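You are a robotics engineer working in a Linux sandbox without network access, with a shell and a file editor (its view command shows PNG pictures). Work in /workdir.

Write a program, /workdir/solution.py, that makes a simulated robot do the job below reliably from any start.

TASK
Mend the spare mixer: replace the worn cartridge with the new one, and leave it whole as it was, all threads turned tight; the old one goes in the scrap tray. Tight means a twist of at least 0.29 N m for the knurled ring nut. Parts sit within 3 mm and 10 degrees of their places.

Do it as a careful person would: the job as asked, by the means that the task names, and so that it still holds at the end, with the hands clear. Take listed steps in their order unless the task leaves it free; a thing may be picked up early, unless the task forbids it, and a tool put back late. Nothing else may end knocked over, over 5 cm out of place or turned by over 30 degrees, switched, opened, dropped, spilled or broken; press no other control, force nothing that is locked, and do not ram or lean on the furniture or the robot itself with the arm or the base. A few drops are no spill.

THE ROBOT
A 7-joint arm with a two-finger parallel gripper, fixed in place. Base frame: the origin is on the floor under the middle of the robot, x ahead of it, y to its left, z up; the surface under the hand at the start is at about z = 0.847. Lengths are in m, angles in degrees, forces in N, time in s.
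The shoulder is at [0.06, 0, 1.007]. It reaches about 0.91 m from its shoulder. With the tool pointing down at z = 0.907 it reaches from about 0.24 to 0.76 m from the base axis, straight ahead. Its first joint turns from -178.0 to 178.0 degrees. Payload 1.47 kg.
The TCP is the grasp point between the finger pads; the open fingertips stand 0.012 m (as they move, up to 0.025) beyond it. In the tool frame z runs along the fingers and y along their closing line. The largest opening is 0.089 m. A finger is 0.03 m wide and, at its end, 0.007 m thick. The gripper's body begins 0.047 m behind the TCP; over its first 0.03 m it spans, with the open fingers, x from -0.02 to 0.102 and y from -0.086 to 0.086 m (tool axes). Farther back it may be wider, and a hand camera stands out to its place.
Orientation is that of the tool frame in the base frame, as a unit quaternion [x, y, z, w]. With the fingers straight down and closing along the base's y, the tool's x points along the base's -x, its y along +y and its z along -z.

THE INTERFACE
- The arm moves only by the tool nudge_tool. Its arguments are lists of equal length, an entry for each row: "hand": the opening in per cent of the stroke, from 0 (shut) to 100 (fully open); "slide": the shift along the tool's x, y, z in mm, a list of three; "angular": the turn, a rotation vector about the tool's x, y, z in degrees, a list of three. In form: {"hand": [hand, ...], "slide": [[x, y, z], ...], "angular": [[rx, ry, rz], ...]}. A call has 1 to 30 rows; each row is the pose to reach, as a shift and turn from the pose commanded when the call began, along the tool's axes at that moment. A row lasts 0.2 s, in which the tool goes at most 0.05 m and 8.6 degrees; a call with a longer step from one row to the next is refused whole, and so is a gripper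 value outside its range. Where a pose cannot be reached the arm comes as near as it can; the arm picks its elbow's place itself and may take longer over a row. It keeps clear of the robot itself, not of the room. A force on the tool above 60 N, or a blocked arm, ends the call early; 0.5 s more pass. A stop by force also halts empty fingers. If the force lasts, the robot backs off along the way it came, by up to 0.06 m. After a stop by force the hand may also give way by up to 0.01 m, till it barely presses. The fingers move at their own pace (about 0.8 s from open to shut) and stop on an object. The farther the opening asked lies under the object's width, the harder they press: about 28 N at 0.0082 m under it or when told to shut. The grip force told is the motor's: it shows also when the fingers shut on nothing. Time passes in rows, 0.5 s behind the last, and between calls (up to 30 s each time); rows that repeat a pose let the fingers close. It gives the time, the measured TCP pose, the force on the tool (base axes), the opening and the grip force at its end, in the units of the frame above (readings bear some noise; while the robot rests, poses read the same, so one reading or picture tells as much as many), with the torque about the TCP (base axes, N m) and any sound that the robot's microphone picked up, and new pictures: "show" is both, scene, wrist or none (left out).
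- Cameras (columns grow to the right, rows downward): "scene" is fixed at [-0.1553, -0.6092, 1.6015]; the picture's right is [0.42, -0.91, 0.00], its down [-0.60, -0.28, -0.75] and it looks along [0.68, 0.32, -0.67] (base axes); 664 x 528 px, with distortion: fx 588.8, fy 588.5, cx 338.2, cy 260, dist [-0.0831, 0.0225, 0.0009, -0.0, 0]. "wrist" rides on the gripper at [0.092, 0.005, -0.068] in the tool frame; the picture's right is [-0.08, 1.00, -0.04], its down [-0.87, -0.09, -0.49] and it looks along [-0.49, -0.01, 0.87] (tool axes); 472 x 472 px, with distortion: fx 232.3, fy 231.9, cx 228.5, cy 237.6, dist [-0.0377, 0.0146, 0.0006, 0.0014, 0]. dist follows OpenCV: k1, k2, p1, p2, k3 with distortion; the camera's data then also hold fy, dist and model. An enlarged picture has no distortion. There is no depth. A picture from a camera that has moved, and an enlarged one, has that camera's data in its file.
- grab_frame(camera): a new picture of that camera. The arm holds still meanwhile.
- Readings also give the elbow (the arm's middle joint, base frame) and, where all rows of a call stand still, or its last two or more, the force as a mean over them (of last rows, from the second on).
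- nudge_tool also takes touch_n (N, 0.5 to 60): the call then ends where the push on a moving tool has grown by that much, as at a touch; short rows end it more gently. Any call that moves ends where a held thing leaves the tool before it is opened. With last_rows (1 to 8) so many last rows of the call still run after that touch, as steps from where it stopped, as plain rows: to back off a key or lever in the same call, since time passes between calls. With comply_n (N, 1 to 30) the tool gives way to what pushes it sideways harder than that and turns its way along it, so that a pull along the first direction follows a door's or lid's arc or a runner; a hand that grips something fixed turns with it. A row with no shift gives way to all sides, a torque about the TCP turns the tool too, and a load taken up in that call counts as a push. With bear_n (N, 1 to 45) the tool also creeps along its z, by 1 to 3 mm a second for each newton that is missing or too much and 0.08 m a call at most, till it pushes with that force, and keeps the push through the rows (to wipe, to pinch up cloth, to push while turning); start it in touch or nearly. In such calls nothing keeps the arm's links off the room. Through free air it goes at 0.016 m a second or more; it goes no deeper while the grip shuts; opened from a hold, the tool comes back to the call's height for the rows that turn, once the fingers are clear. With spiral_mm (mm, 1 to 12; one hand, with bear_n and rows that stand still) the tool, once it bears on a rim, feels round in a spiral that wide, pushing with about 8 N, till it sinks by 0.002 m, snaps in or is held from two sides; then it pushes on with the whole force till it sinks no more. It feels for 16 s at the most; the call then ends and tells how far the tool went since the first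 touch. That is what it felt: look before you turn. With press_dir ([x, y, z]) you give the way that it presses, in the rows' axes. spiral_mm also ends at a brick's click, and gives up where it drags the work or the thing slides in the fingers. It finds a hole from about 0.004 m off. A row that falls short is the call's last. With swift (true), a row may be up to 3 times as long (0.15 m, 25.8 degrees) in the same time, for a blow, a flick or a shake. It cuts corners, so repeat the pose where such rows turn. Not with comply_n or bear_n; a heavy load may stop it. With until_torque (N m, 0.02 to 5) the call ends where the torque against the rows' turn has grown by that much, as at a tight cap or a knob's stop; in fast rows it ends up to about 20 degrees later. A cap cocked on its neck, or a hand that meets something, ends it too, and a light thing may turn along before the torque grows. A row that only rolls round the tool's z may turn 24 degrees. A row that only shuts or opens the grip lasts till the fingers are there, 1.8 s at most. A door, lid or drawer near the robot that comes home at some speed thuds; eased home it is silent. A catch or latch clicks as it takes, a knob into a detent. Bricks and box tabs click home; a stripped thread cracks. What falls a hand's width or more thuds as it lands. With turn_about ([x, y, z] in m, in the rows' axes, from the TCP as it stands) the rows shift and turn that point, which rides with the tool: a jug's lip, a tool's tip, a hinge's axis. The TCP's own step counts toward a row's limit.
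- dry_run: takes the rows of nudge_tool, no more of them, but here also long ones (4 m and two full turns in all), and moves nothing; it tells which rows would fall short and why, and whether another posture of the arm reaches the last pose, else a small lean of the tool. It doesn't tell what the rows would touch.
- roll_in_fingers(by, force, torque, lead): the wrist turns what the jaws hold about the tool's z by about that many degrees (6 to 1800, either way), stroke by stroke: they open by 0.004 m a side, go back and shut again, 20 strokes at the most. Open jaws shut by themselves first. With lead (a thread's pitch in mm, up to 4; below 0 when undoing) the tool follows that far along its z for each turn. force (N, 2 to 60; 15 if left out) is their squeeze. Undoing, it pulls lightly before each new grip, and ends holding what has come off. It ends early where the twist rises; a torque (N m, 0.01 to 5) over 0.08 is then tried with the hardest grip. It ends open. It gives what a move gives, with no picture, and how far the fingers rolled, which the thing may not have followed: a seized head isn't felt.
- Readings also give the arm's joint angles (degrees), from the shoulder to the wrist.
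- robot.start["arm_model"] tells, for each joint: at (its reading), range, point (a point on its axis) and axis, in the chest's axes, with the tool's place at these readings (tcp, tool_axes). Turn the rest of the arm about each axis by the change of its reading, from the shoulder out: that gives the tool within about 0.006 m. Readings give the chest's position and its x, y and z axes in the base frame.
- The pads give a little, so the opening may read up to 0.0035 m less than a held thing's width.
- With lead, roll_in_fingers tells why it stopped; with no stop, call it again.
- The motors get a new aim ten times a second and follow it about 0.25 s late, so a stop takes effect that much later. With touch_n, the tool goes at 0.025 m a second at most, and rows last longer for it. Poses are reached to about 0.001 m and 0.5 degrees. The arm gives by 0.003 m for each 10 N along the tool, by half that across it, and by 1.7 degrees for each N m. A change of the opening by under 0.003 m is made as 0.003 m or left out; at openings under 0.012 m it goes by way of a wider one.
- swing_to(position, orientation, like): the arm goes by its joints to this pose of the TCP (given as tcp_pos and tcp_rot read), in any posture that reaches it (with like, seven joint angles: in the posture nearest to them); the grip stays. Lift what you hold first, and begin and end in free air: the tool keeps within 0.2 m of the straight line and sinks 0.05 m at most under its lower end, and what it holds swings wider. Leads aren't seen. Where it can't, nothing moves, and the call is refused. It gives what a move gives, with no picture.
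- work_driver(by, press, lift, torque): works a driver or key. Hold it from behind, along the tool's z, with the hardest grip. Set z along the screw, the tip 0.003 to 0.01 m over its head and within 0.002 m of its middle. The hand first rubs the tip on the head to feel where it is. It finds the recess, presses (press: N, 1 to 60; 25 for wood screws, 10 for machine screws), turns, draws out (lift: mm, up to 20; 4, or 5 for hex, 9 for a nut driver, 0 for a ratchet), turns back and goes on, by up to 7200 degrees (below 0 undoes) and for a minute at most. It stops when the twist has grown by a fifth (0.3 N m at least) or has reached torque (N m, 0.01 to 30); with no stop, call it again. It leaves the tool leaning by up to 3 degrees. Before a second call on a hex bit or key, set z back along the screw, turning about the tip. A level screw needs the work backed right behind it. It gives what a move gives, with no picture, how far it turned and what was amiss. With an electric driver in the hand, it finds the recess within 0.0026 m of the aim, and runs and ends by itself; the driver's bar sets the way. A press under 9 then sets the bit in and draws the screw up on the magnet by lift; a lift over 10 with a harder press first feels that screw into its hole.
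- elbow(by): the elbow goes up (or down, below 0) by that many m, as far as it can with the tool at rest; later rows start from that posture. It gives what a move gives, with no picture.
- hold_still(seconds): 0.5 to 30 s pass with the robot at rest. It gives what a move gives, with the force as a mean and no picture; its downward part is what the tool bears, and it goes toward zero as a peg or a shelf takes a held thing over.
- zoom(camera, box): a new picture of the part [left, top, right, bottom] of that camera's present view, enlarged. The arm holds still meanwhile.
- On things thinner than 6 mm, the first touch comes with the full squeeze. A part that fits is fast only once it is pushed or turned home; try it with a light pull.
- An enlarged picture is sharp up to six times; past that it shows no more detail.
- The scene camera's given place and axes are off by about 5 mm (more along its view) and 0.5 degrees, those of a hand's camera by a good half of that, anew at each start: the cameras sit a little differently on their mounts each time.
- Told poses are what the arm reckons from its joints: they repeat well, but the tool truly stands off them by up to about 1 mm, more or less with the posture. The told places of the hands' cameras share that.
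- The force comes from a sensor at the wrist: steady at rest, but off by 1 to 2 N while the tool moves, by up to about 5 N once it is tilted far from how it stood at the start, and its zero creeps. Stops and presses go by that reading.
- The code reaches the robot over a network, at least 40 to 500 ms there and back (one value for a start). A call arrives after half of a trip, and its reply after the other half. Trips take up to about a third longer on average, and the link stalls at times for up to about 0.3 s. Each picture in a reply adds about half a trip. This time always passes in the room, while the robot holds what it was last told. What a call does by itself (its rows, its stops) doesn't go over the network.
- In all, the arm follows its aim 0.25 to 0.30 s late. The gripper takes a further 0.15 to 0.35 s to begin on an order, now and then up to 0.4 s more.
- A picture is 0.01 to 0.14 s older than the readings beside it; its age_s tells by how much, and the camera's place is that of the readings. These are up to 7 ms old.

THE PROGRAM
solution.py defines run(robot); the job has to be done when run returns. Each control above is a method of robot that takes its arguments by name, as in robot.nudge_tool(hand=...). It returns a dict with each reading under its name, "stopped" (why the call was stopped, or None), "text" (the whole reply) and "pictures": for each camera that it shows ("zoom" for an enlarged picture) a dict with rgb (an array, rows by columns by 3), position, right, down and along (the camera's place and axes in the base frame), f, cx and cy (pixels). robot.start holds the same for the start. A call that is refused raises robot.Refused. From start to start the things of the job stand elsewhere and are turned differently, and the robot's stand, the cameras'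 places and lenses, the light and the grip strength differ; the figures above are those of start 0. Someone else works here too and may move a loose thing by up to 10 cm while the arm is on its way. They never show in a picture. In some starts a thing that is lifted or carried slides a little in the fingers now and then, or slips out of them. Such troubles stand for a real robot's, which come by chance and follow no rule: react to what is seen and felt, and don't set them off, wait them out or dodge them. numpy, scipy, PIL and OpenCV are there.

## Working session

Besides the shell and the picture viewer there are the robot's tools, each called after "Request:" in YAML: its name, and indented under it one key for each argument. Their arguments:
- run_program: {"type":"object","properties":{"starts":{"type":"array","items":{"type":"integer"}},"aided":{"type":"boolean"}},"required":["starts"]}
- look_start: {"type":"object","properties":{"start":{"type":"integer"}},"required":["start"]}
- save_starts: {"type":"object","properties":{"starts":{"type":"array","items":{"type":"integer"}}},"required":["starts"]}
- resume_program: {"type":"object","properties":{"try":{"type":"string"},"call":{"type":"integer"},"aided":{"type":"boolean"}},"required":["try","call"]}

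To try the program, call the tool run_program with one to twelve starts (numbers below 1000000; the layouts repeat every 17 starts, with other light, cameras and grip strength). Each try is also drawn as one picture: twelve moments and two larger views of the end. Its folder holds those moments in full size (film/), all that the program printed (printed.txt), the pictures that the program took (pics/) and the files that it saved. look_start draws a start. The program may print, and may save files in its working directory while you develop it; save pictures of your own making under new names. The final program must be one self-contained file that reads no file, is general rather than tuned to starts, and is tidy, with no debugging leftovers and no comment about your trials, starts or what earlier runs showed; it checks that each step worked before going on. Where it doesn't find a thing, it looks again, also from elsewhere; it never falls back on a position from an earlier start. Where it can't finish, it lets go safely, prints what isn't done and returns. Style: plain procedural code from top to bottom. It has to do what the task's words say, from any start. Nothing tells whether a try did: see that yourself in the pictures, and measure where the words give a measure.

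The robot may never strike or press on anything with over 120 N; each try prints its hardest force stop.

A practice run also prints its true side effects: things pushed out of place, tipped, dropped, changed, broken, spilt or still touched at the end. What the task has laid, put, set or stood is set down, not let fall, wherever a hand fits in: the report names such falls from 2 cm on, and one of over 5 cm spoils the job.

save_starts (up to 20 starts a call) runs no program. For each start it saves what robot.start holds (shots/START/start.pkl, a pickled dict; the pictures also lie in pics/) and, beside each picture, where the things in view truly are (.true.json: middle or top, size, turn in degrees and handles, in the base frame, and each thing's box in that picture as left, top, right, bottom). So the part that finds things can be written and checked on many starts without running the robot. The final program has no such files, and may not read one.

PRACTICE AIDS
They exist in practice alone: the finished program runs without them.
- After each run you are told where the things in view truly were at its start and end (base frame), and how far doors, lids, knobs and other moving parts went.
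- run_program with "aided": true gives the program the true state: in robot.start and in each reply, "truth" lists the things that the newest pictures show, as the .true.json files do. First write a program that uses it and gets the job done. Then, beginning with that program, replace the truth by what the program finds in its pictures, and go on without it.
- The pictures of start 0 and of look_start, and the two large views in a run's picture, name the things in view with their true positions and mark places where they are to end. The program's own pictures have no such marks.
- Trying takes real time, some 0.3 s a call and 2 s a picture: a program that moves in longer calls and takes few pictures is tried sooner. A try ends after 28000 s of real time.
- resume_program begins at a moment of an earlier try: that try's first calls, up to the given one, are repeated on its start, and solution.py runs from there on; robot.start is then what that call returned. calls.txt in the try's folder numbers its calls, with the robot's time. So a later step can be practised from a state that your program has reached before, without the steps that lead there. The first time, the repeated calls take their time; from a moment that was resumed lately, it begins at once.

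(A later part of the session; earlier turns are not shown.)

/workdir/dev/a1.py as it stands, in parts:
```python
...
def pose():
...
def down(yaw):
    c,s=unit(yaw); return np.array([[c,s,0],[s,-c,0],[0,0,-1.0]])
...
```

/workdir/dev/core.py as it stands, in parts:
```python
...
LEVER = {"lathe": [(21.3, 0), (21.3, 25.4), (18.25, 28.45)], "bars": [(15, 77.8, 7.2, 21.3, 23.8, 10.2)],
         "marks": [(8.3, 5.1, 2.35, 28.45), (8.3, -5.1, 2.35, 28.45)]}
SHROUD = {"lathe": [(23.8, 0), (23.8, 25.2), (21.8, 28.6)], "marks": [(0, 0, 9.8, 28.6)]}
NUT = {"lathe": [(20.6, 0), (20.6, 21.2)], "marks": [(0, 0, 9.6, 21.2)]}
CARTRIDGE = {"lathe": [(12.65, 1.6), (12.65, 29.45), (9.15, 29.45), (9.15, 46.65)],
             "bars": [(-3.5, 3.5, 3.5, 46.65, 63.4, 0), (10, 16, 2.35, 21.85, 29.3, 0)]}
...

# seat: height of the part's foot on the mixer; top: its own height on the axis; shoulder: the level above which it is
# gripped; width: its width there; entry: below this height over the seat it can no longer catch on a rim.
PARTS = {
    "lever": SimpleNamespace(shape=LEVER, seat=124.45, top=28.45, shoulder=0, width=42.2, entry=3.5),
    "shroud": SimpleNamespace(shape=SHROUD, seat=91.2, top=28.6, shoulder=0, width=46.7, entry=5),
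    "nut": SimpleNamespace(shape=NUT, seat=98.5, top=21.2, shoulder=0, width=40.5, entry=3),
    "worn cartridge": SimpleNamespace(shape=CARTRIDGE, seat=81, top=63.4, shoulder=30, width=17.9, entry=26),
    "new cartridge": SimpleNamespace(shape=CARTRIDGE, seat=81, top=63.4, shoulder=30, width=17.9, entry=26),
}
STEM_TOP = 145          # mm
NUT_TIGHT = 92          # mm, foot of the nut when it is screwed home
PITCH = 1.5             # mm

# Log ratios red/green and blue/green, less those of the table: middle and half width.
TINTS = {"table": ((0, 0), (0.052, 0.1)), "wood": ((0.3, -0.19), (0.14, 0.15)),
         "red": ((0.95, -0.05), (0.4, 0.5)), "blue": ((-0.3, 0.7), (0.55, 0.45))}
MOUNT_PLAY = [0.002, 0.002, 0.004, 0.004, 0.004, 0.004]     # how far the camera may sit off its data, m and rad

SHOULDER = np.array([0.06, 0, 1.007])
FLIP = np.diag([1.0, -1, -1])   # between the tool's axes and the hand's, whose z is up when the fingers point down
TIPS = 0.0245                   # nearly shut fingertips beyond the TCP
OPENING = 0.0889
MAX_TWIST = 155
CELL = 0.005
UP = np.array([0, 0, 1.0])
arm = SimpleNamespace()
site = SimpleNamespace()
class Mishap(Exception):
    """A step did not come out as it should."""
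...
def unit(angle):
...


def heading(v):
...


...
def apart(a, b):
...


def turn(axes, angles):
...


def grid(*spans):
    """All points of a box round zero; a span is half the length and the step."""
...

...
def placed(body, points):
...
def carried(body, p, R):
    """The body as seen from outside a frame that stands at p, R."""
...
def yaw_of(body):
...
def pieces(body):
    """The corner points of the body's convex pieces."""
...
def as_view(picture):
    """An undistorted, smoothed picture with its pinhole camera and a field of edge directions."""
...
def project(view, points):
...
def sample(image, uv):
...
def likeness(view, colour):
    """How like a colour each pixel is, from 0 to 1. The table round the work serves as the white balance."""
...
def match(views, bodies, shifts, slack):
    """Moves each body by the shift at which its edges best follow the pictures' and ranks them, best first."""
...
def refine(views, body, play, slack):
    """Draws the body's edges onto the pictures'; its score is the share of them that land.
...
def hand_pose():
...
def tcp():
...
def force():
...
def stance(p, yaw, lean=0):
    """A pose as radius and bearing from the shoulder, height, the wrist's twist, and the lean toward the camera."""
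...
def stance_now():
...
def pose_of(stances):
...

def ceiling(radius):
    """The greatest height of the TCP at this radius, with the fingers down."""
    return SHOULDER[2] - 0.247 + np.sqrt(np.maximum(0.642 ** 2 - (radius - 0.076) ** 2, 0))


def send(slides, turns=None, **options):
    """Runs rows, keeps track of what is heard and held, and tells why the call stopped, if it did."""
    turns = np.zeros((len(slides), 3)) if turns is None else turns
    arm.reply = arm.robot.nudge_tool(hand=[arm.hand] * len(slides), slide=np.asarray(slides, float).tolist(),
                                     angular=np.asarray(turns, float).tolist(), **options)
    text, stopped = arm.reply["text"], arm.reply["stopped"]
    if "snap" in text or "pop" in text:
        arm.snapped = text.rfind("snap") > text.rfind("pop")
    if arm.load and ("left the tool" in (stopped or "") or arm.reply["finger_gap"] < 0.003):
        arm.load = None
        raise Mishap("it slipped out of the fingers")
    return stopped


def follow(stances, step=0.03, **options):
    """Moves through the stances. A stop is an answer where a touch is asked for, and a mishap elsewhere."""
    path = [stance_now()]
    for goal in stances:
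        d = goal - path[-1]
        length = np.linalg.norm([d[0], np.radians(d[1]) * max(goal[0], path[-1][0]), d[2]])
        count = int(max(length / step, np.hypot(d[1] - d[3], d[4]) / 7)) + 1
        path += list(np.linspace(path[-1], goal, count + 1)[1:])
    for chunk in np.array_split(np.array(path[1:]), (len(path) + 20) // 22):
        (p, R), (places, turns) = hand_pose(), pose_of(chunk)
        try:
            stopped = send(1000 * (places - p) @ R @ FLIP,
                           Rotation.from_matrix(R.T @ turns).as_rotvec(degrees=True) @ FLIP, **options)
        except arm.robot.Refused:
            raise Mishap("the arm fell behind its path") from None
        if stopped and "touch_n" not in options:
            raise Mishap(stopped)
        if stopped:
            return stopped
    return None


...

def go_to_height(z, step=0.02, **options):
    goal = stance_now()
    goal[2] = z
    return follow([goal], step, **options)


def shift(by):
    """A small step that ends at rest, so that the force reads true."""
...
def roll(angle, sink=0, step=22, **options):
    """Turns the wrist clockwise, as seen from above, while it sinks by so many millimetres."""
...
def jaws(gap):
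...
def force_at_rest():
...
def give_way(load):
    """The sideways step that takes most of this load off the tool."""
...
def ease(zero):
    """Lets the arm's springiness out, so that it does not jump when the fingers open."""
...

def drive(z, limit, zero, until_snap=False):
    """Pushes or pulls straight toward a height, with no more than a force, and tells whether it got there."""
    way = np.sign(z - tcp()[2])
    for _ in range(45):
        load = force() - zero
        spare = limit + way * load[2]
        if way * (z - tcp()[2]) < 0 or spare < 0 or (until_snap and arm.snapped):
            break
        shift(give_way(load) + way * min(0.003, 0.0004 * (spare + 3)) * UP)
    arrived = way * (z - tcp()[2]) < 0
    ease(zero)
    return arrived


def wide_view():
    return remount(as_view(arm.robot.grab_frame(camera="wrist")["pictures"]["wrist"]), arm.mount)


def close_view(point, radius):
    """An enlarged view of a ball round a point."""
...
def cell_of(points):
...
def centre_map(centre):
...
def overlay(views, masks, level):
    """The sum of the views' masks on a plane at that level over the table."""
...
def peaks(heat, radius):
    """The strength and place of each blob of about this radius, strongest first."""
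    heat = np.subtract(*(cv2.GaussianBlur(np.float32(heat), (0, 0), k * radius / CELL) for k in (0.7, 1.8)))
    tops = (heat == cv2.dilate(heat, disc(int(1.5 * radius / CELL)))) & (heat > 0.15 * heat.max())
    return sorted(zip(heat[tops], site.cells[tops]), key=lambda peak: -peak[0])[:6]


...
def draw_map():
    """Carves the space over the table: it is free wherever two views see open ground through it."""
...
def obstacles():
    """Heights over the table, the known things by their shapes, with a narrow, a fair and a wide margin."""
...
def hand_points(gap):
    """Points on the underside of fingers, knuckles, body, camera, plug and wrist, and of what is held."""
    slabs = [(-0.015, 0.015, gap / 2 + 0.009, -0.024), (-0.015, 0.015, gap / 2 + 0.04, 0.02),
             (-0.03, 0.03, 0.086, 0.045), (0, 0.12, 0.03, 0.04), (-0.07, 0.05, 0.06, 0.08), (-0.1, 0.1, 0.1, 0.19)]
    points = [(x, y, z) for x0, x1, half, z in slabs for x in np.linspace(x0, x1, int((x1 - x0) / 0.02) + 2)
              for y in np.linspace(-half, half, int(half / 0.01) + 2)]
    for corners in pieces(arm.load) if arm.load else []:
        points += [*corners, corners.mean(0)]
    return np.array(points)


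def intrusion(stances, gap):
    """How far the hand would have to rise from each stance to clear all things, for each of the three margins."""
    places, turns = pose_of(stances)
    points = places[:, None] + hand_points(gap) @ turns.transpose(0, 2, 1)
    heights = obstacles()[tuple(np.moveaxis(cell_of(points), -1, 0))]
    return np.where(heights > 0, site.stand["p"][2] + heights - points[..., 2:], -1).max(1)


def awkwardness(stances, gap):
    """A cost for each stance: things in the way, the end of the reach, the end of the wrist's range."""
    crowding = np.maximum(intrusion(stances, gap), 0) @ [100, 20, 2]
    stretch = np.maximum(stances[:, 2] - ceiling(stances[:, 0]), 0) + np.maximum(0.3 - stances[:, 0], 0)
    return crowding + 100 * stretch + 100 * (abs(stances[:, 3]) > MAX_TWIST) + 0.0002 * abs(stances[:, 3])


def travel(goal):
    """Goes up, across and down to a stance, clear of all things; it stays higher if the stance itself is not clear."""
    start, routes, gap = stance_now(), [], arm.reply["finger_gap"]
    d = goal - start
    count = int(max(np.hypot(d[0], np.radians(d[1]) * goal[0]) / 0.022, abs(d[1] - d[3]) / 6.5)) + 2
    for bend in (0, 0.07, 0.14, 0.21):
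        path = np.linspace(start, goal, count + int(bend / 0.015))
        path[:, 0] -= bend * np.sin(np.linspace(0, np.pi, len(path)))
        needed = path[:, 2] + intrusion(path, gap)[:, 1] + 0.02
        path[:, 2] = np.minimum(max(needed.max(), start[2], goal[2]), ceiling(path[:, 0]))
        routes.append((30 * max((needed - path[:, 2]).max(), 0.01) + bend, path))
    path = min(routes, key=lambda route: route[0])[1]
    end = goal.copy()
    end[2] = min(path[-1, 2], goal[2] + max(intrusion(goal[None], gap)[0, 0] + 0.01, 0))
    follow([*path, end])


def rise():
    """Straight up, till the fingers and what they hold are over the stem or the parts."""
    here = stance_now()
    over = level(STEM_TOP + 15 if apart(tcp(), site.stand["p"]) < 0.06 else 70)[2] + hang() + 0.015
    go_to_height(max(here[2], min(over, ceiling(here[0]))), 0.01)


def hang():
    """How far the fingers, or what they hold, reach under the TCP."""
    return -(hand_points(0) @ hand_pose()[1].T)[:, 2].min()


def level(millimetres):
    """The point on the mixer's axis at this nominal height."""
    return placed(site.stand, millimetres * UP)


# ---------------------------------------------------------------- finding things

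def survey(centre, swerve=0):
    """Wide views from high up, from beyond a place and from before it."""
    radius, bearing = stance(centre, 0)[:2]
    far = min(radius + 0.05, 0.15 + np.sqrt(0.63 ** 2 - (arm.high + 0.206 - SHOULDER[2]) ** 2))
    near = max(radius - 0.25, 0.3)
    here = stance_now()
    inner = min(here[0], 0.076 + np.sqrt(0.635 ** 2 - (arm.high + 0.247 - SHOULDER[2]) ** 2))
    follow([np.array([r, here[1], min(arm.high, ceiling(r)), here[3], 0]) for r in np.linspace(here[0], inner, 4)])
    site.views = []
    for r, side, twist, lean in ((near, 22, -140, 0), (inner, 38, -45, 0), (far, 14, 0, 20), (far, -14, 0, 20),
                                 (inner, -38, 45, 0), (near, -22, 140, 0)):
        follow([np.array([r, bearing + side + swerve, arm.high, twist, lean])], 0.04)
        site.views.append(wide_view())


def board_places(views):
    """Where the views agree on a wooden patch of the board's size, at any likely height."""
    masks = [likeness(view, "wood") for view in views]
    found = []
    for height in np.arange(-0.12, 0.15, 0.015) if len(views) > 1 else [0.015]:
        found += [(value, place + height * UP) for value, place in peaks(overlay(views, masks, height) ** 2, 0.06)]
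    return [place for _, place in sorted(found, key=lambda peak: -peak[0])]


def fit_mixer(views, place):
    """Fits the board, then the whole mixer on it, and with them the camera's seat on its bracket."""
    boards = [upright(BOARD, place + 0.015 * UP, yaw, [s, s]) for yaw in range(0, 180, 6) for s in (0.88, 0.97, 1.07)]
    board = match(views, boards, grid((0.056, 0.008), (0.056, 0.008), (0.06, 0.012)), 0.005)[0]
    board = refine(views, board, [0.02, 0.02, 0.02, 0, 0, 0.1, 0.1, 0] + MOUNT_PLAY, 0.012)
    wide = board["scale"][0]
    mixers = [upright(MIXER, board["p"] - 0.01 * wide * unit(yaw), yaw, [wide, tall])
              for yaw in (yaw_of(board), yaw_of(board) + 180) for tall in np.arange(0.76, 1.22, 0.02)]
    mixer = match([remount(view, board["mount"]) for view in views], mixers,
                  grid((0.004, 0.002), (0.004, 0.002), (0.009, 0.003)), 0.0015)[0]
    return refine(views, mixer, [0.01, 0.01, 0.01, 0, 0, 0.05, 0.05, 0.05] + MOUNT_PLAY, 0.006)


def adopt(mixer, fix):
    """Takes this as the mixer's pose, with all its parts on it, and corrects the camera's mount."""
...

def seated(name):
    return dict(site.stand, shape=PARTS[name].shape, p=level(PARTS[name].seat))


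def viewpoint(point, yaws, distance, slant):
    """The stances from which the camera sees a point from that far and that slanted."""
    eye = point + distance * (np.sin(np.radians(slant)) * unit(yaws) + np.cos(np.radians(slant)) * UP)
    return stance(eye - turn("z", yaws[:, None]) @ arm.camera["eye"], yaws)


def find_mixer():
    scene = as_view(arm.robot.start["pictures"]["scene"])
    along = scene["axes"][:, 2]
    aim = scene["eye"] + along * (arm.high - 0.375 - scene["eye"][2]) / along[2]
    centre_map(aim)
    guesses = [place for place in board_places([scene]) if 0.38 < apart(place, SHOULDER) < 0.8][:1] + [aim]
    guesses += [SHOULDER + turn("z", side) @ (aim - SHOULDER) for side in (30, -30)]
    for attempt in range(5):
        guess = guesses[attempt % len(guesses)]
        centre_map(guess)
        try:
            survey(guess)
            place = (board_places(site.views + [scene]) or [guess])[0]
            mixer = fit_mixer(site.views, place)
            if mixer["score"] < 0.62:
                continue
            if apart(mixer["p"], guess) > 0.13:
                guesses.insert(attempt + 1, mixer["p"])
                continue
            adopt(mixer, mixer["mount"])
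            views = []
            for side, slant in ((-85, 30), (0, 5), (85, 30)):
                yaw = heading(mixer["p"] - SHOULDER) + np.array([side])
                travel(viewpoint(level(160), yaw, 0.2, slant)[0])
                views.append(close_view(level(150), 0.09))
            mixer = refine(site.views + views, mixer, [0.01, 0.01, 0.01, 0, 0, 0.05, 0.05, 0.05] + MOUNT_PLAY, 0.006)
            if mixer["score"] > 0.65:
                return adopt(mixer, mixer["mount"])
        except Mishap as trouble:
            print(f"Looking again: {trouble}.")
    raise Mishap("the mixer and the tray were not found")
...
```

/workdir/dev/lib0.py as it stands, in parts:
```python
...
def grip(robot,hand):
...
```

```bash
cd /workdir/dev; cp core.py core_v1.py; python - <<'E'
s=open('core.py').read()
def rep(a,b,n=1):
    global s
    assert s.count(a)==n,(a,s.count(a))
    s=s.replace(a,b)
def between(a,b,new):
    global s
    i=s.index(a); j=s.index(b,i) if b else len(s)
    s=s[:i]+new+s[j:]

between('SHROUD = {','CARTRIDGE = {','''SHROUD = {"lathe": [(23.8, 0), (23.8, 25.2), (21.8, 28.6)], "marks": [(0, 0, 9.8, 28.6), (0, 0, 21.5, 0)]}
NUT = {"lathe": [(20.6, 0), (20.6, 21.2)], "marks": [(0, 0, 9.6, 21.2), (0, 0, 17, 0)]}
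''')
between('# seat: height','STEM_TOP =','''# seat: height of the part's foot on the mixer; top: its own height on the axis; shoulder: the level above which it is
# gripped; width: its width there; waist: the level at which it is gripped when it lies on its side; entry: below this
# height over the seat it can no longer catch on a rim; rests: the tilts and spins in which it can come to rest.
RING_RESTS = [(0, 0), (90, 0), (180, 0)]
PARTS = {
    "lever": SimpleNamespace(shape=LEVER, seat=124.45, top=28.45, shoulder=0, width=42.2, waist=-3, entry=3.5,
                             rests=[(0, 0), (90, 80), (90, -80), (183, 0)]),
    "shroud": SimpleNamespace(shape=SHROUD, seat=91.2, top=28.6, shoulder=0, width=47.2, waist=16, entry=5,
                              rests=RING_RESTS),
    "nut": SimpleNamespace(shape=NUT, seat=98.5, top=21.2, shoulder=0, width=40.5, waist=16, entry=3, rests=RING_RESTS),
    "worn cartridge": SimpleNamespace(shape=CARTRIDGE, seat=81, top=63.4, shoulder=30, width=18, waist=18, entry=26,
                                      rests=[(0, 0), (90, 60), (90, 135), (90, -135), (90, -60)]),
}
PARTS["new cartridge"] = PARTS["worn cartridge"]
''')
rep('''SHOULDER = np.array([0.06, 0, 1.007])
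''','''SHOULDER = np.array([0.06, 0, 1.007])
ARM_LENGTH = 0.642              # from the shoulder to the wrist joint
WRIST_UP, WRIST_IN = 0.247, 0.076   # the wrist joint behind the TCP, and off the tool's axis
''')
between('def ceiling(radius):','def go_to_height','''def ceiling(radius):
    """The greatest height of the TCP at this radius, with the fingers down."""
    return SHOULDER[2] - WRIST_UP + np.sqrt(np.maximum(ARM_LENGTH ** 2 - (radius - WRIST_IN) ** 2, 0))


def overreach(stances):
    """By how much the arm is too short for each stance."""
    places, turns = pose_of(stances)
    across = np.cross(turns[..., 2], np.cross(unit(stances[:, 1]), turns[..., 2]))
    wrists = places + WRIST_UP * turns[..., 2] - WRIST_IN * across / np.linalg.norm(across, axis=1)[:, None]
    return np.maximum(np.linalg.norm(wrists - SHOULDER, axis=1) - ARM_LENGTH, 0)


def raised(goal, by):
    return goal + [0, 0, by, 0, 0]


def send(slides, turns=None, **options):
    """Runs rows, keeps track of what is heard and held, and tells why the call stopped, if it did."""
    turns = np.zeros((len(slides), 3)) if turns is None else turns
    arm.reply = arm.robot.nudge_tool(hand=[arm.hand] * len(slides), slide=np.asarray(slides, float).tolist(),
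                                     angular=np.asarray(turns, float).tolist(), **options)
    text, stopped = arm.reply["text"], arm.reply["stopped"]
    if "snap" in text or "pop" in text:
        arm.snapped = text.rfind("snap") > text.rfind("pop")
    if arm.load and ("left the tool" in (stopped or "") or arm.reply["finger_gap"] < 0.003):
        name, arm.load = arm.load["name"], None
        if apart(tcp(), site.stand["p"]) < 0.06:
            site.parts[name] = seated(name)
        raise Mishap(f"the {name} slipped out of the fingers")
    return stopped


def follow(stances, step=0.03, **options):
    """Moves through the stances. A stop is an answer where a touch is asked for, and a mishap elsewhere."""
    path = [stance_now()]
    for goal in stances:
        d = goal - path[-1]
        length = np.linalg.norm([d[0], np.radians(d[1]) * max(goal[0], path[-1][0]), d[2]])
        count = int(max(length / step, np.hypot(d[1] - d[3], d[4]) / 7)) + 1
        path += list(np.linspace(path[-1], goal, count + 1)[1:])
    for chunk in np.array_split(np.array(path[1:]), (len(path) + 22) // 24):
        (p, R), (places, turns) = hand_pose(), pose_of(chunk)
        stopped = send(1000 * (places - p) @ R @ FLIP, Rotation.from_matrix(R.T @ turns).as_rotvec(degrees=True) @ FLIP,
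                       **options)
        if stopped and "touch_n" not in options:
            raise Mishap(stopped)
        if stopped:
            return stopped
    return None


def creep(stances):
    if follow(stances, 0.005, touch_n=5):
        raise Mishap("the hand met something on its way")


def settle(goal):
    """Goes to a stance and takes up what the joints' friction leaves over."""
    follow([goal], 0.015)
    for _ in range(3):
        if np.linalg.norm(tcp() - pose_of(goal)[0]) < 0.0005:
            break
        follow([goal + (stance_now() - goal) * [0.4, 0.4, 0.4, 0, 0]])


''')
between('def drive(z, limit','def wide_view','''def drive(z, limit, zero):
    """Pushes or pulls the held part toward a height, with no more than a force, and tells whether it got there."""
    way = np.sign(z - tcp()[2])
    for _ in range(40):
        load = force() - zero
        spare = limit + way * load[2]
        if way * (z - tcp()[2]) < 0 or spare < 0:
            break
        shift(give_way(load) + way * min(0.003, 0.0004 * (spare + 3)) * UP)
    return way * (z - tcp()[2]) < 0


def bear_down(zero):
    """Presses ever harder with the fingertips, till the part under them snaps in or the full force is on."""
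    for _ in range(20):
        spare = 47 - (force() - zero)[2]
        if spare < 0 or arm.snapped:
            break
        shift(-min(0.003, 0.0004 * (spare + 3)) * UP)
    ease(zero)


''')
between('    for corners in pieces(arm.load) if arm.load else []:','def intrusion','''    for corners in pieces(arm.load) if arm.load else []:
        points += [*corners, corners.mean(0), arm.load["p"]]
    return np.array(points)


def hang(lean):
    """How far the hand, or what it holds, reaches under the TCP."""
    return -(hand_points(0) @ turn("y", -lean)[2]).min()


''')
between('def awkwardness(','# ---------------------------------------------------------------- finding things','''def awkwardness(stances, gap):
    """A cost for each stance: things in the way, the ends of the reach, the end of the wrist's range."""
    crowding = np.maximum(intrusion(stances, gap), 0) @ [100, 20, 2]
    strain = 5000 * overreach(stances) + 100 * np.maximum(0.3 - stances[:, 0], 0)
    return crowding + strain + 100 * (abs(stances[:, 3]) > MAX_TWIST) + 0.0002 * abs(stances[:, 3])


def travel(goal):
    """Goes up, across and down toward a stance, as far down as the map shows it clear."""
    start, routes, gap = stance_now(), [], arm.reply["finger_gap"]
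    d = goal - start
    count = int(max(np.hypot(d[0], np.radians(d[1]) * goal[0]) / 0.022, np.hypot(d[1] - d[3], d[4]) / 6.5)) + 2
    for bend in (0, 0.07, 0.14, 0.21):
        path = np.linspace(start, goal, count + int(bend / 0.015))
        path[:, 0] -= np.minimum(bend * np.sin(np.linspace(0, np.pi, len(path))), np.maximum(path[:, 0] - 0.28, 0))
        needed = path[:, 2] + intrusion(path, gap)[:, 1] + 0.02
        path[:, 2] = max(needed.max(), start[2], goal[2])
        for _ in range(int((path[0, 2] - level(90)[2]) / 0.003)):
            path[:, 2] -= 0.003 * (overreach(path) > 0)
        routes.append((30 * max((needed - path[:, 2]).max(), 0.01) + 100 * overreach(path).max() + bend, path))
    path = min(routes, key=lambda route: route[0])[1]
    if overreach(path).max() > 0.006:
        raise Mishap("the place is out of reach")
    end = goal.copy()
    end[2] = min(path[-1, 2], goal[2] + max(intrusion(goal[None], gap)[0, 0] + 0.01, 0))
    if intrusion(path, gap)[:, 0].max() > 0:
        creep([*path, end])
    else:
        follow([*path, end])


def lower_to(goal):
    creep([goal])
    settle(goal)


def rise():
    """Straight up, till the fingers and what they hold are over the stem or the parts."""
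    radius, _, z, _, lean = stance_now()
    over = level(STEM_TOP + 15 if apart(tcp(), site.stand["p"]) < 0.06 else 70)[2] + hang(lean) + 0.015
    go_to_height(max(z, min(over, ceiling(radius))), 0.01)


def level(millimetres):
    """The point on the mixer's axis at this nominal height."""
    return placed(site.stand, millimetres * UP)


''')
between('def survey(centre','def board_places','''def go_high():
    """Up to the height of the start, drawing the arm in as far as that needs."""
    here = stance_now()
    inner = min(here[0], WRIST_IN + np.sqrt((ARM_LENGTH - 0.007) ** 2 - (arm.high + WRIST_UP - SHOULDER[2]) ** 2))
    goal = np.array([inner, here[1], arm.high, here[3], 0])
    if site.stand:
        travel(goal)
    else:
        follow([goal])


def survey(centre, swerve=0):
    """Wide views from high up, from beyond a place, from its sides and from before it."""
    radius, bearing = stance(centre, 0)[:2]
    far = min(radius + 0.05, 0.15 + np.sqrt(0.63 ** 2 - (arm.high + 0.206 - SHOULDER[2]) ** 2))
    near = max(radius - 0.25, 0.3)
    go_high()
    site.views = []
    for r, side, twist, lean in ((near, 22, -140, 0), (0.36, 38, -45, 0), (far, 14, 0, 20), (far, -14, 0, 20),
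                                 (0.36, -38, 45, 0), (near, -22, 140, 0)):
        follow([np.array([r, bearing + side + swerve, arm.high, twist, lean])], 0.04)
        site.views.append(wide_view())


def look_at(point, radius, slant, twist):
    """An enlarged view of a ball round a point, from a handy stance near this twist that has a free line of sight."""
    yaws, distances = np.tile(np.arange(0, 360, 15), 4), np.repeat([0.18, 0.22, 0.27, 0.33], 24)
    eyes = point + distances[:, None] * (np.sin(np.radians(slant)) * unit(yaws) + np.cos(np.radians(slant)) * UP)
    options = stance(eyes - turn("z", yaws[:, None]) @ arm.camera["eye"], yaws)
    sight = np.linspace(point, eyes, 24)[8:]
    hidden = (obstacles()[..., 0][tuple(np.moveaxis(cell_of(sight), -1, 0))] > sight[..., 2] - level(0)[2]).any(0)
    cost = awkwardness(options, 0.07) + hidden + 4 * distances + 0.002 * abs(options[:, 3] - twist)
    travel(options[cost.argmin()])
    return close_view(point, radius)


''')
between('def seated(name):',None,'''def seated(name):
    return dict(site.stand, name=name, shape=PARTS[name].shape, p=level(PARTS[name].seat))


def first_guesses():
    """Places to look for the mixer: where the scene camera sees wood, where it points, and to either side of that."""
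    along = site.scene["axes"][:, 2]
    aim = site.scene["eye"] + along * (arm.high - 0.375 - site.scene["eye"][2]) / along[2]
    centre_map(aim)
    seen = [place for place in board_places([site.scene]) if 0.38 < apart(place, SHOULDER) < 0.8]
    return seen[:1] + [SHOULDER + turn("z", side) @ (aim - SHOULDER) for side in (0, 30, -30)]


def find_mixer():
    """Surveys the next of the guessed places, maps the table round it and fits the mixer from close by."""
    guess = site.guesses.pop(0)
    site.guesses.append(guess)
    survey(guess)
    site.stand = None
    centre_map(guess)
    mixer = fit_mixer(site.views, (board_places(site.views + [site.scene]) or [guess])[0])
    if mixer["score"] < 0.62:
        raise Mishap("the mixer is not in sight")
    if apart(mixer["p"], guess) > 0.13:
        site.guesses.insert(0, mixer["p"])
        raise Mishap("the mixer is at the edge of the views")
    adopt(mixer, mixer["mount"])
    views = [look_at(level(160), 0.09, slant, twist) for slant, twist in ((30, 85), (5, 0), (30, -85))]
    mixer = refine(site.views + views, mixer, MIXER_PLAY + MOUNT_PLAY, 0.006)
    if mixer["score"] < 0.62:
        raise Mishap("the close views do not show the mixer")
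    adopt(mixer, mixer["mount"])


def covers(body, place):
    """Whether a place is over the body's first block: the mixer's board, or the tray."""
    x0, x1, half = body["shape"]["bars"][0][:3]
    x, y, _ = 1000 * body["R"].T @ (place - body["p"]) / body["scale"][0]
    return x0 < x < x1 and abs(y) < half


def floor_under(place):
    """The point on the board, the tray's bottom or the table at a place."""
    return np.array([*place[:2], level(15 if covers(site.stand, place) else 4 if covers(site.tray, place) else 0)[2]])


def middle_of(body):
    return placed(body, PARTS[body["name"]].top / 2 * UP)


def standing(body):
    return body["R"][2, 2] > 0.7


def on_mixer(place):
    return apart(place, site.stand["p"]) < 0.01


def resting_poses(name, floor):
    """The ways in which a part can stand or lie with its middle over a point."""
    poses = []
    for tilt, spin in PARTS[name].rests:
        for yaw in range(0, 360, 10 if tilt == 90 or "bars" in PARTS[name].shape else 360):
            body = dict(seated(name), p=np.zeros(3), R=turn("ZYZ", [yaw, tilt, spin]))
            lowest = min(np.vstack(pieces(body))[:, 2].min(), 0)
            poses.append(dict(body, p=floor - [*middle_of(body)[:2], lowest], tilt=tilt))
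    return poses


def inspect(name, place):
    """Looks closely at a place from two sides; gives the part's pose if it is there."""
    floor = floor_under(place)
    jaws(0.07)
    views = [look_at(floor + 0.025 * UP, 0.1 if name == "lever" else 0.06, slant, 9 * site.swerve) for slant in (0, 31)]
    poses = match(views, resting_poses(name, floor), grid((0.024, 0.0015), (0.024, 0.0015), (0, 1)), 0.001)
    fits = []
    for tilt in {tilt for tilt, _ in PARTS[name].rests}:
        play = [0.003, 0.003, 0.002, 0.05, 0.05, 0.2] if tilt else [0.003, 0.003, 0.001, 0, 0, 0.2]
        fits += [refine(views, pose, play, 0.003) for pose in [pose for pose in poses if pose["tilt"] == tilt][:3]]
    body = max(fits, key=lambda fit: fit["score"] + 0.04 * standing(fit))
    if body["score"] < 0.58:
        return None
    if name == "new cartridge" and standing(body):
        yaws = yaw_of(body) + np.arange(0, 360, 90)
        lugs = np.array([placed(dict(body, R=turn("z", yaw)), [(14.3, y, 29) for y in (-1, 0, 1)]) for yaw in yaws])
        redness = sample(views[0]["chroma"], project(views[0], lugs))[..., 0].sum(1)
        body = refine(views, dict(body, R=turn("z", yaws[redness.argmax()])), [0.001, 0.001, 0.001, 0, 0, 0.1], 0.001)
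    return body


def feel_top(name, press=False):
    """The height of a part's top on the mixer, by the fingertips. They press it home first if asked."""
    top = level((NUT_TIGHT if name == "nut" else PARTS[name].seat) + PARTS[name].top) + TIPS * UP
    options = stance(top, yaw_of(site.stand) + np.arange(0, 360, 15))
    goal = options[awkwardness(options, 0.03).argmin()]
    rise()
    jaws(width("new cartridge") + 0.007 if name in ("shroud", "nut") else 0)
    travel(raised(goal, 0.03))
    lower_to(raised(goal, 0.03))
    zero = force_at_rest()
    if follow([raised(goal, -0.014)], 0.002, touch_n=3) and press:
        bear_down(zero)
        settle(raised(goal, tcp()[2] - top[2] + 0.005))
        follow([raised(goal, -0.014)], 0.002, touch_n=3)
    height = tcp()[2] - TIPS
    follow([raised(goal, 0.035)])
    return height


def feel_for(name):
    """Gives the part's pose if the fingertips meet it on the mixer, and notes how high it stood at first."""
    top = feel_top(name)
    proud = top + 0.0005 - level(PARTS[name].seat + PARTS[name].top)[2]
    if proud < (-0.009 if name == "nut" else -0.003) * site.stand["scale"][1]:
        return None
    site.tops.setdefault(PARTS[name].seat, top)
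    return carried(seated(name), proud * UP, np.eye(3))


def likely_places(name):
    """Where the last survey shows blue, for the new cartridge, or else ground that has come to be covered."""
    if name == "new cartridge":
        heat = overlay(site.views, [likeness(view, "blue") for view in site.views], 0.015) ** 2
    else:
        heat = (site.first_ground - site.ground) / np.maximum(site.first_ground, 3)
    known = np.array([corners.mean(0) for body in site.parts.values() for corners in pieces(body)] + [level(0)])
    return [place for _, place in peaks(heat, 0.015)
            if apart(known, place).min() > 0.028 and 0.2 < apart(place, SHOULDER) < 0.85][:4]


def find(name):
    """Looks for a part where it was last known to be or, if that is nowhere, wherever the last survey suggests."""
    for place in [middle_of(site.parts[name])] if name in site.parts else likely_places(name):
        body = feel_for(name) if on_mixer(place) else inspect(name, place)
        if body:
            site.parts[name] = body
            return body
    site.parts.pop(name, None)
    raise Mishap(f"the {name} is not where it was looked for")


def gauge_mixer():
    """Sets the heights right by touching the lever."""
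    error = (feel_top("lever") + 0.0005 - level(PARTS["lever"].seat + PARTS["lever"].top)[2]) * UP
    if abs(error[2]) > 0.012:
        find_mixer()
        raise Mishap("the lever is not at the height that the pictures gave")
    adopt(dict(site.stand, p=site.stand["p"] + error), np.r_[arm.camera["axes"].T @ error, 0, 0, 0])


def centre_on_shroud():
    """Finds the mixer's axis by letting the shroud draw the shut fingers to itself, two ways."""
    point = seated("shroud")["p"] + (TIPS + 0.002) * UP
    yaws = yaw_of(site.stand) + np.array([135, 225])
    jaws(width("shroud") + 0.016)
    travel(raised(stance(point, yaws[0]), 0.065))
    for yaw in yaws:
        lower_to(stance(point, yaw))
        shut_on(width("shroud"))
        point = point + unit(yaw + 90) * ((tcp() - point) @ unit(yaw + 90))
        jaws(width("shroud") + 0.016)
    site.stand["p"] = np.array([*point[:2], site.stand["p"][2]])
    site.parts.update({name: seated(name) for name in ("shroud", "nut", "worn cartridge")})


# ---------------------------------------------------------------- handling parts

def width(name):
    return PARTS[name].width * site.stand["scale"][0] / 1000


def shut_on(span):
    jaws(0)
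    shift([0, 0, 0])
    if abs(arm.reply["finger_gap"] - span) > 0.004:
        jaws(span + 0.016)
        raise Mishap("the part is not between the fingers")


def holds(body):
    """Where a part can be held as it lies: the lowest point for the fingertips, the hand's yaw, the width between."""
    part, axis, mm = PARTS[body["name"]], body["R"][:, 2], body["scale"] / 1000
    radius, lever = part.shape["lathe"][0][0] * mm[0], body["name"] == "lever"
    if standing(body):
        offsets = [a for a in range(0, 360, 15) if not lever or abs(unit(a)[1]) < 0.6]
        return [(placed(body, part.shoulder * UP), yaw_of(body) + a, width(body["name"])) for a in offsets]
    if axis[2] < -0.7:
        return [(placed(body, 19 * UP), yaw_of(body) + a, 2 * radius) for a in range(90, 450, 180 if lever else 30)]
    sink = min(radius, 0.016) * UP
    across = [(placed(body, part.waist * UP) - sink, heading(axis) + a, 2 * radius) for a in (0, 180)]
    return across + [(middle_of(body) - sink, heading(axis) + a, part.top * mm[1]) for a in (90, 270)]


def best_grip(body):
    """The stance to take a part in, its width there, and which of its own axes is to be up when it is put down.

    A part is kept level when taken straight from above or with a lean toward the camera, which reaches farther. Taken
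    with the opposite lean, it can be tipped by a quarter turn on its way down.
    """
    keyed = standing(body) and body["name"] in ("lever", "new cartridge")
    grips = []
    for point, yaw, span in holds(body):
        for lean, toll in [(0, 0)] if on_mixer(point) else [(0, 0), (30, 3), (-28, 4 * standing(body))]:
            tips = point + (0.002 + 0.015 * abs(unit(lean)[1])) * UP
            goal = stance(tips + TIPS * turn("ZY", [yaw, -lean])[:, 2], yaw, lean)
            up = body["R"].T @ (unit(yaw) if lean < 0 else UP)
            cost = awkwardness(np.array([goal, raised(goal, 0.05)]), span + 0.02).max() + toll - 2 * up[2]
            cost += 2 * sum(np.allclose(goal, balked, 0, [0.01, 1.5, 0.01, 20, 1]) for balked in site.balked)
            if keyed and not lean:
                home = stance(level(STEM_TOP), yaw_of(site.stand) + yaw - yaw_of(body))
                cost += awkwardness(home[None], span + 0.02)[0]
            grips.append((cost, goal, span, up))
    return min(grips, key=lambda grip: grip[0])[1:]


def grasp(name):
    """Lifts a part from where it is, and tells whether it now hangs upright and straight in the fingers."""
    body = site.parts.pop(name)
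    goal, span, up = best_grip(body)
    site.parts[name] = body
    over = raised(goal, np.vstack(pieces(body))[:, 2].max() + TIPS + 0.016 - goal[2])
    site.balked.append(goal)
    jaws(span + 0.02)
    travel(over)
    lower_to(over)
    lower_to(goal)
    zero = force_at_rest()
    shut_on(span)
    site.balked.pop()
    p, R = hand_pose()
    arm.load = dict(carried(site.parts.pop(name), -R.T @ p, R.T), up=up)
    if not on_mixer(body["p"]):
        go_to_height(p[2] + 0.03, 0.01)
    elif not drive(p[2] + PARTS[name].entry / 1000 + 0.004, 50, zero):
        ease(zero)
        let_go()
        raise Mishap(f"the {name} does not come off")
    rise()
    return standing(body) and goal[4] == 0


def pick(name):
    """Takes a part up. One that has fallen over, or is hard to get at, is first stood on a free spot."""
    for _ in range(5):
        if on_mixer(find(name)["p"]) and name == "nut":
            unscrew()
        if grasp(name):
            return
        set_aside()
    raise Mishap(f"the {name} does not stand up")


def weigh_up():
    """Sees how the part sits in the fingers."""
    p, R = hand_pose()
    view = close_view(p - 0.012 * R[:, 2], 0.048)
    view = dict(view, eye=R.T @ (view["eye"] - p), axes=R.T @ view["axes"])
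    poses = [carried(arm.load, 0, turn("y", pitch)) for pitch in (0, 6, -6, 12, -12, 20, -20)]
    poses = poses[:1] + match([view], poses, grid((0.014, 0.0007), (0, 1), (0.014, 0.0007)), 0.0005)[:2]
    fits = [refine([view], pose, [0.003, 0.0005, 0.003, 0.005, 0.05, 0.02], 0.002) for pose in poses]
    best = max(fits, key=lambda fit: fit["score"])
    if best["score"] > 0.5:
        arm.load = dict(best, p=best["p"] - middle_of(best) * [0, 1, 0])
    return best["score"] > 0.5


def holding_at(floor, yaws):
    """The stances in which the held part rests on a point, the right way up."""
    up = arm.load["R"] @ arm.load["up"]
    lean = np.degrees(np.arctan2(up[0], up[2]))
    foot = [*(turn("y", -lean) @ middle_of(arm.load))[:2], -hang(lean)]
    return stance(floor - turn("z", np.reshape(yaws, (-1, 1))) @ foot, yaws, lean)


def let_go():
    site.parts[arm.load["name"]] = carried(arm.load, *hand_pose())
    arm.load = None
    jaws(arm.reply["finger_gap"] + 0.02)


def set_down(floor, yaw):
    """Lowers the held part onto a point till it touches, lets go and draws the fingers back."""
    travel(raised(holding_at(floor, yaw)[0], 0.035))
    weigh_up()
    goal = holding_at(floor, yaw)[0]
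    creep([raised(goal, 0.008)])
    if not follow([raised(goal, -0.012)], 0.002, touch_n=3):
        raise Mishap("there is no ground under the part")
    let_go()
    roll(0, -20)
    roll(0, -25)
    rise()


def set_aside():
    """Puts the held part on a free spot near the mixer."""
    room = cv2.distanceTransform(np.uint8(obstacles()[..., 0] == 0), cv2.DIST_L2, 5)[::3, ::3] * CELL
    spots = site.cells[::3, ::3]
    usable = (room > 0.03) & (apart(spots, site.stand["p"]) < 0.4) & (abs(apart(spots, SHOULDER) - 0.5) < 0.15)
    spots, room, choices = spots[usable], room[usable], []
    if not len(spots):
        raise Mishap("there is no free spot on the table")
    plain = arm.load["R"][2, 2] > 0.9
    toll = apart(spots, site.stand["p"]) + 4 * np.maximum((0.065 if plain else 0.13) - room, 0)
    for twist in range(-90, 91, 30) if plain else (-100, -70, 70, 100):
        yaws = heading(spots - SHOULDER) - twist
        cost = awkwardness(holding_at(spots, yaws), 0.07) + toll
        choices.append((cost.min(), spots[cost.argmin()], yaws[cost.argmin()]))
    set_down(*min(choices, key=lambda choice: choice[0])[1:])


def over_seat():
    """The stance in which the held part would sit on the mixer, a keyed one the right way round."""
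    foot = seated(arm.load["name"])["p"]
    if "bars" in arm.load["shape"]:
        return holding_at(foot, yaw_of(site.stand) - yaw_of(arm.load))[0]
    options = holding_at(foot, yaw_of(site.stand) + np.arange(0, 360, 15))
    return options[(awkwardness(options, 0.06) + 0.002 * abs(options[:, 3] - stance_now()[3])).argmin()]


def put_on():
    """Lowers the held part onto the mixer's axis, feeling its way past the rims, and lets go."""
    name = arm.load["name"]
    hover = level(112 if name == "new cartridge" else STEM_TOP)[2] + 0.008 - seated(name)["p"][2]
    travel(raised(over_seat(), hover + 0.012))
    zero = force_at_rest()
    arm.snapped = False
    for attempt in range(12):
        if not weigh_up() or arm.load["R"][2, 2] < 0.985 or abs(arm.load["p"][0]) > 0.009:
            raise Mishap(f"the {name} has shifted in the fingers")
        p, R = pose_of(over_seat())
        goal = stance(p + 0.0006 * np.sqrt(attempt) * unit(137.5 * attempt),
                      heading(R[:, 0]) + (0, 0, 3, -3)[attempt % 4], over_seat()[4])
        entry = goal[2] + PARTS[name].entry * site.stand["scale"][1] / 1000
        lower_to(raised(goal, hover))
        follow([raised(goal, -0.003)], 0.003, touch_n=5)
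        if tcp()[2] < entry or drive(entry, 12, zero):
            break
        ease(zero)
        go_to_height(goal[2] + hover + 0.005, 0.01)
    else:
        raise Mishap(f"the {name} catches on a rim")
    if name == "new cartridge":
        for twist in (3, -6, 9, -12, 16, -20, 10):
            if tcp()[2] < goal[2] + 0.002 or drive(goal[2] + 0.002, 45, zero):
                break
            ease(zero)
            roll(twist, step=3)
        else:
            raise Mishap("the lug does not find its slot")
    ease(zero)
    let_go()
    site.parts[name] = seated(name)


# ---------------------------------------------------------------- the ring nut

def free_arc():
    """The widest range of the wrist's twist in which the hand clears all things round the nut."""
    twists = np.arange(-120, 121, 10)
    point = level(STEM_TOP) + TIPS * UP
    depth = intrusion(stance(point, heading(point - SHOULDER) - twists), 0.06)[:, 1]
    free = np.r_[0, depth <= max(np.percentile(depth, 25), 0.002), 0]
    starts, ends = np.flatnonzero(np.diff(free) > 0), np.flatnonzero(np.diff(free) < 0)
    widest = np.argmax(ends - starts)
    return twists[starts[widest]], twists[ends[widest] - 1]


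def round_nut(twist, lift):
    """Brings the open fingers round the nut, at this twist and this far over its lowest place."""
    point = level(NUT_TIGHT) + (TIPS + 0.001 + lift) * UP
    jaws(width("nut") + 0.014)
    roll(twist - stance_now()[3])
    lower_to(stance(point, heading(point - SHOULDER) - twist))


def unscrew():
    """Undoes the nut stroke by stroke, till a light tug lifts it."""
    low, high = free_arc()
    zero = force_at_rest()
    for turned in range(0, 3000, high - low):
        round_nut(high, min(turned / 360 * PITCH, 5) / 1000)
        shut_on(width("nut"))
        roll(-10, step=3)
        roll(low - high + 10, (low - high) / 360 * PITCH, step=20)
        before = tcp()[2]
        shift(0.004 * UP)
        free = tcp()[2] > before + 0.0025 and (force() - zero)[2] > -3
        shift(-0.004 * UP)
        if free:
            jaws(width("nut") + 0.014)
            site.parts["nut"] = seated("nut")
            return rise()
    raise Mishap("the nut does not come free")


def tighten():
    """Runs the nut down and tightens it against the wrist's torque reading; gives the torque reached, or 0."""
    low, high = free_arc()
    for _ in range(0, 2400, high - low):
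        round_nut(low, 0.002)
        shut_on(width("nut"))
        if roll(high - low, 1 + (high - low) / 360 * PITCH, step=10, until_torque=0.15):
            break
    for torque in (0.4, 0.4, 0.36, 0.33, 0.31):
        round_nut((low + high) / 2, 0.0005)
        arm.reply = arm.robot.roll_in_fingers(by=60, force=28, torque=torque, lead=PITCH)
        if "rose to the torque" in arm.reply["text"]:
            return torque
    return 0


# ---------------------------------------------------------------- the job

def wake(robot):
    """Reads the start and brings the arm into a posture with the elbow up and the wrist in mid-range."""
    vars(arm).update(robot=robot, reply=robot.start, hand=100.0, load=None, snapped=False, mount=np.zeros(6))
    p, R = hand_pose()
    camera = as_view(robot.start["pictures"]["wrist"])
    arm.camera = dict(camera, eye=R.T @ (camera["eye"] - p), axes=R.T @ camera["axes"])
    arm.high = p[2]
    vars(site).update(stand=None, parts={}, tops={}, balked=[], scene=as_view(robot.start["pictures"]["scene"]))
    site.guesses = first_guesses()
    radius, bearing = stance_now()[:2]
    go_to_height(min(p[2] + 0.05, ceiling(radius) - 0.01))
    for r in (radius, 0.4):
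        p, R = pose_of(np.array([r, bearing, tcp()[2], 0, 0]))
        try:
            arm.reply = robot.swing_to(position=p.tolist(), orientation=Rotation.from_matrix(R @ FLIP).as_quat().tolist(),
                                       like=[float(bearing), 0, 0, 90, 0, 90, 0])
            return
        except robot.Refused:
            continue


def take_off(name):
    pick(name)
    set_aside()


def scrap(name):
    """Stands a part in the tray, and sees that the tray is still round it."""
    pick(name)
    spots = np.repeat(placed(site.tray, grid((20, 10), (20, 10), (0, 1)) + 4 * UP), 24, 0)
    yaws = np.resize(np.arange(0, 360, 15), len(spots))
    best = np.argmin(awkwardness(raised(holding_at(spots, yaws), 0.03), 0.04) + 5 * apart(spots, site.tray["p"]))
    set_down(spots[best], yaws[best])
    take_stock()
    if not covers(site.tray, site.parts[name]["p"]):
        raise Mishap("the tray has been moved")


def refit(name):
    """Puts a part on and presses it till it stands as low as it, or its forerunner, stood before."""
    pick(name)
    put_on()
    for _ in range(3):
        proud = feel_top(name, press=not arm.snapped) - site.tops[PARTS[name].seat]
        if abs(proud) < (0.002 if arm.snapped else 0.0012):
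            print(f"The {name} is home, {1000 * proud:+.1f} mm off the former height.")
            return
    raise Mishap(f"the {name} does not go home")


def screw_on(name):
    pick(name)
    put_on()
    torque = tighten()
    proud = feel_top(name) - site.tops[PARTS[name].seat]
    if not torque or proud > 0.0015:
        raise Mishap("the nut does not come down tight")
    print(f"The nut is tightened to {torque} N m, {1000 * proud:+.1f} mm off the former height.")


def back_off():
    if not arm.load:
        jaws(arm.reply["finger_gap"] + 0.01 * (arm.hand == 0))
    rise()


def take_stock():
    back_off()
    survey(site.stand["p"], site.swerve)
    draw_map()


def withdraw():
    if site.stand:
        back_off()
    if arm.load:
        set_aside()
    go_high()


def persist(action, *arguments):
    """Does a step and tells whether it worked. After a mishap it looks the table over, empties the hand and retries."""
    for attempt, site.swerve in enumerate((0, 0, 5, -10, 10, -5, 0, 0)):
        try:
            if attempt and site.stand:
                take_stock()
                if arm.load:
                    set_aside()
            action(*arguments)
            return True
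        except (Mishap, arm.robot.Refused) as trouble:
            print(f"Trouble: {trouble}.")
    return False


def run(robot):
    steps = [
        ("find the mixer and the tray", find_mixer),
        ("measure the mixer", gauge_mixer),
        ("find the new cartridge", find, "new cartridge"),
        ("take off the lever", take_off, "lever"),
        ("find the mixer's axis", centre_on_shroud),
        ("take off the shroud", take_off, "shroud"),
        ("take off the nut", take_off, "nut"),
        ("put the worn cartridge in the tray", scrap, "worn cartridge"),
        ("put in the new cartridge", refit, "new cartridge"),
        ("screw on the nut", screw_on, "nut"),
        ("put on the shroud", refit, "shroud"),
        ("put on the lever", refit, "lever"),
    ]
    wake(robot)
    while steps and persist(*steps[0][1:]):
        steps.pop(0)
    persist(withdraw)
    print(f"Not done: {', '.join(step[0] for step in steps)}." if steps else "The mixer is mended.")
''')
rep('''MOUNT_PLAY = [''','''MIXER_PLAY = [0.01, 0.01, 0.01, 0, 0, 0.05, 0.05, 0.05]       # how far a rough fit of the mixer may be off
MOUNT_PLAY = [''')
rep('refine(views, mixer, [0.01, 0.01, 0.01, 0, 0, 0.05, 0.05, 0.05] + MOUNT_PLAY, 0.006)','refine(views, mixer, MIXER_PLAY + MOUNT_PLAY, 0.006)')
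rep("key=lambda peak: -peak[0])[:6]","key=lambda peak: -peak[0])[:12]")
open('core.py','w').write(s)
E
grep -n "inner" core_v1.py; python -m pyflakes core.py 2>/dev/null; wc -l core.py; awk 'length>120' core.py
```

```text
579:    inner = min(here[0], 0.076 + np.sqrt(0.635 ** 2 - (arm.high + 0.247 - SHOULDER[2]) ** 2))
580:    follow([np.array([r, here[1], min(arm.high, ceiling(r)), here[3], 0]) for r in np.linspace(here[0], inner, 4)])
582:    for r, side, twist, lean in ((near, 22, -140, 0), (inner, 38, -45, 0), (far, 14, 0, 20), (far, -14, 0, 20),
583:                                 (inner, -38, 45, 0), (near, -22, 140, 0)):
1214 core.py
            arm.reply = robot.swing_to(position=p.tolist(), orientation=Rotation.from_matrix(R @ FLIP).as_quat().tolist(),
```

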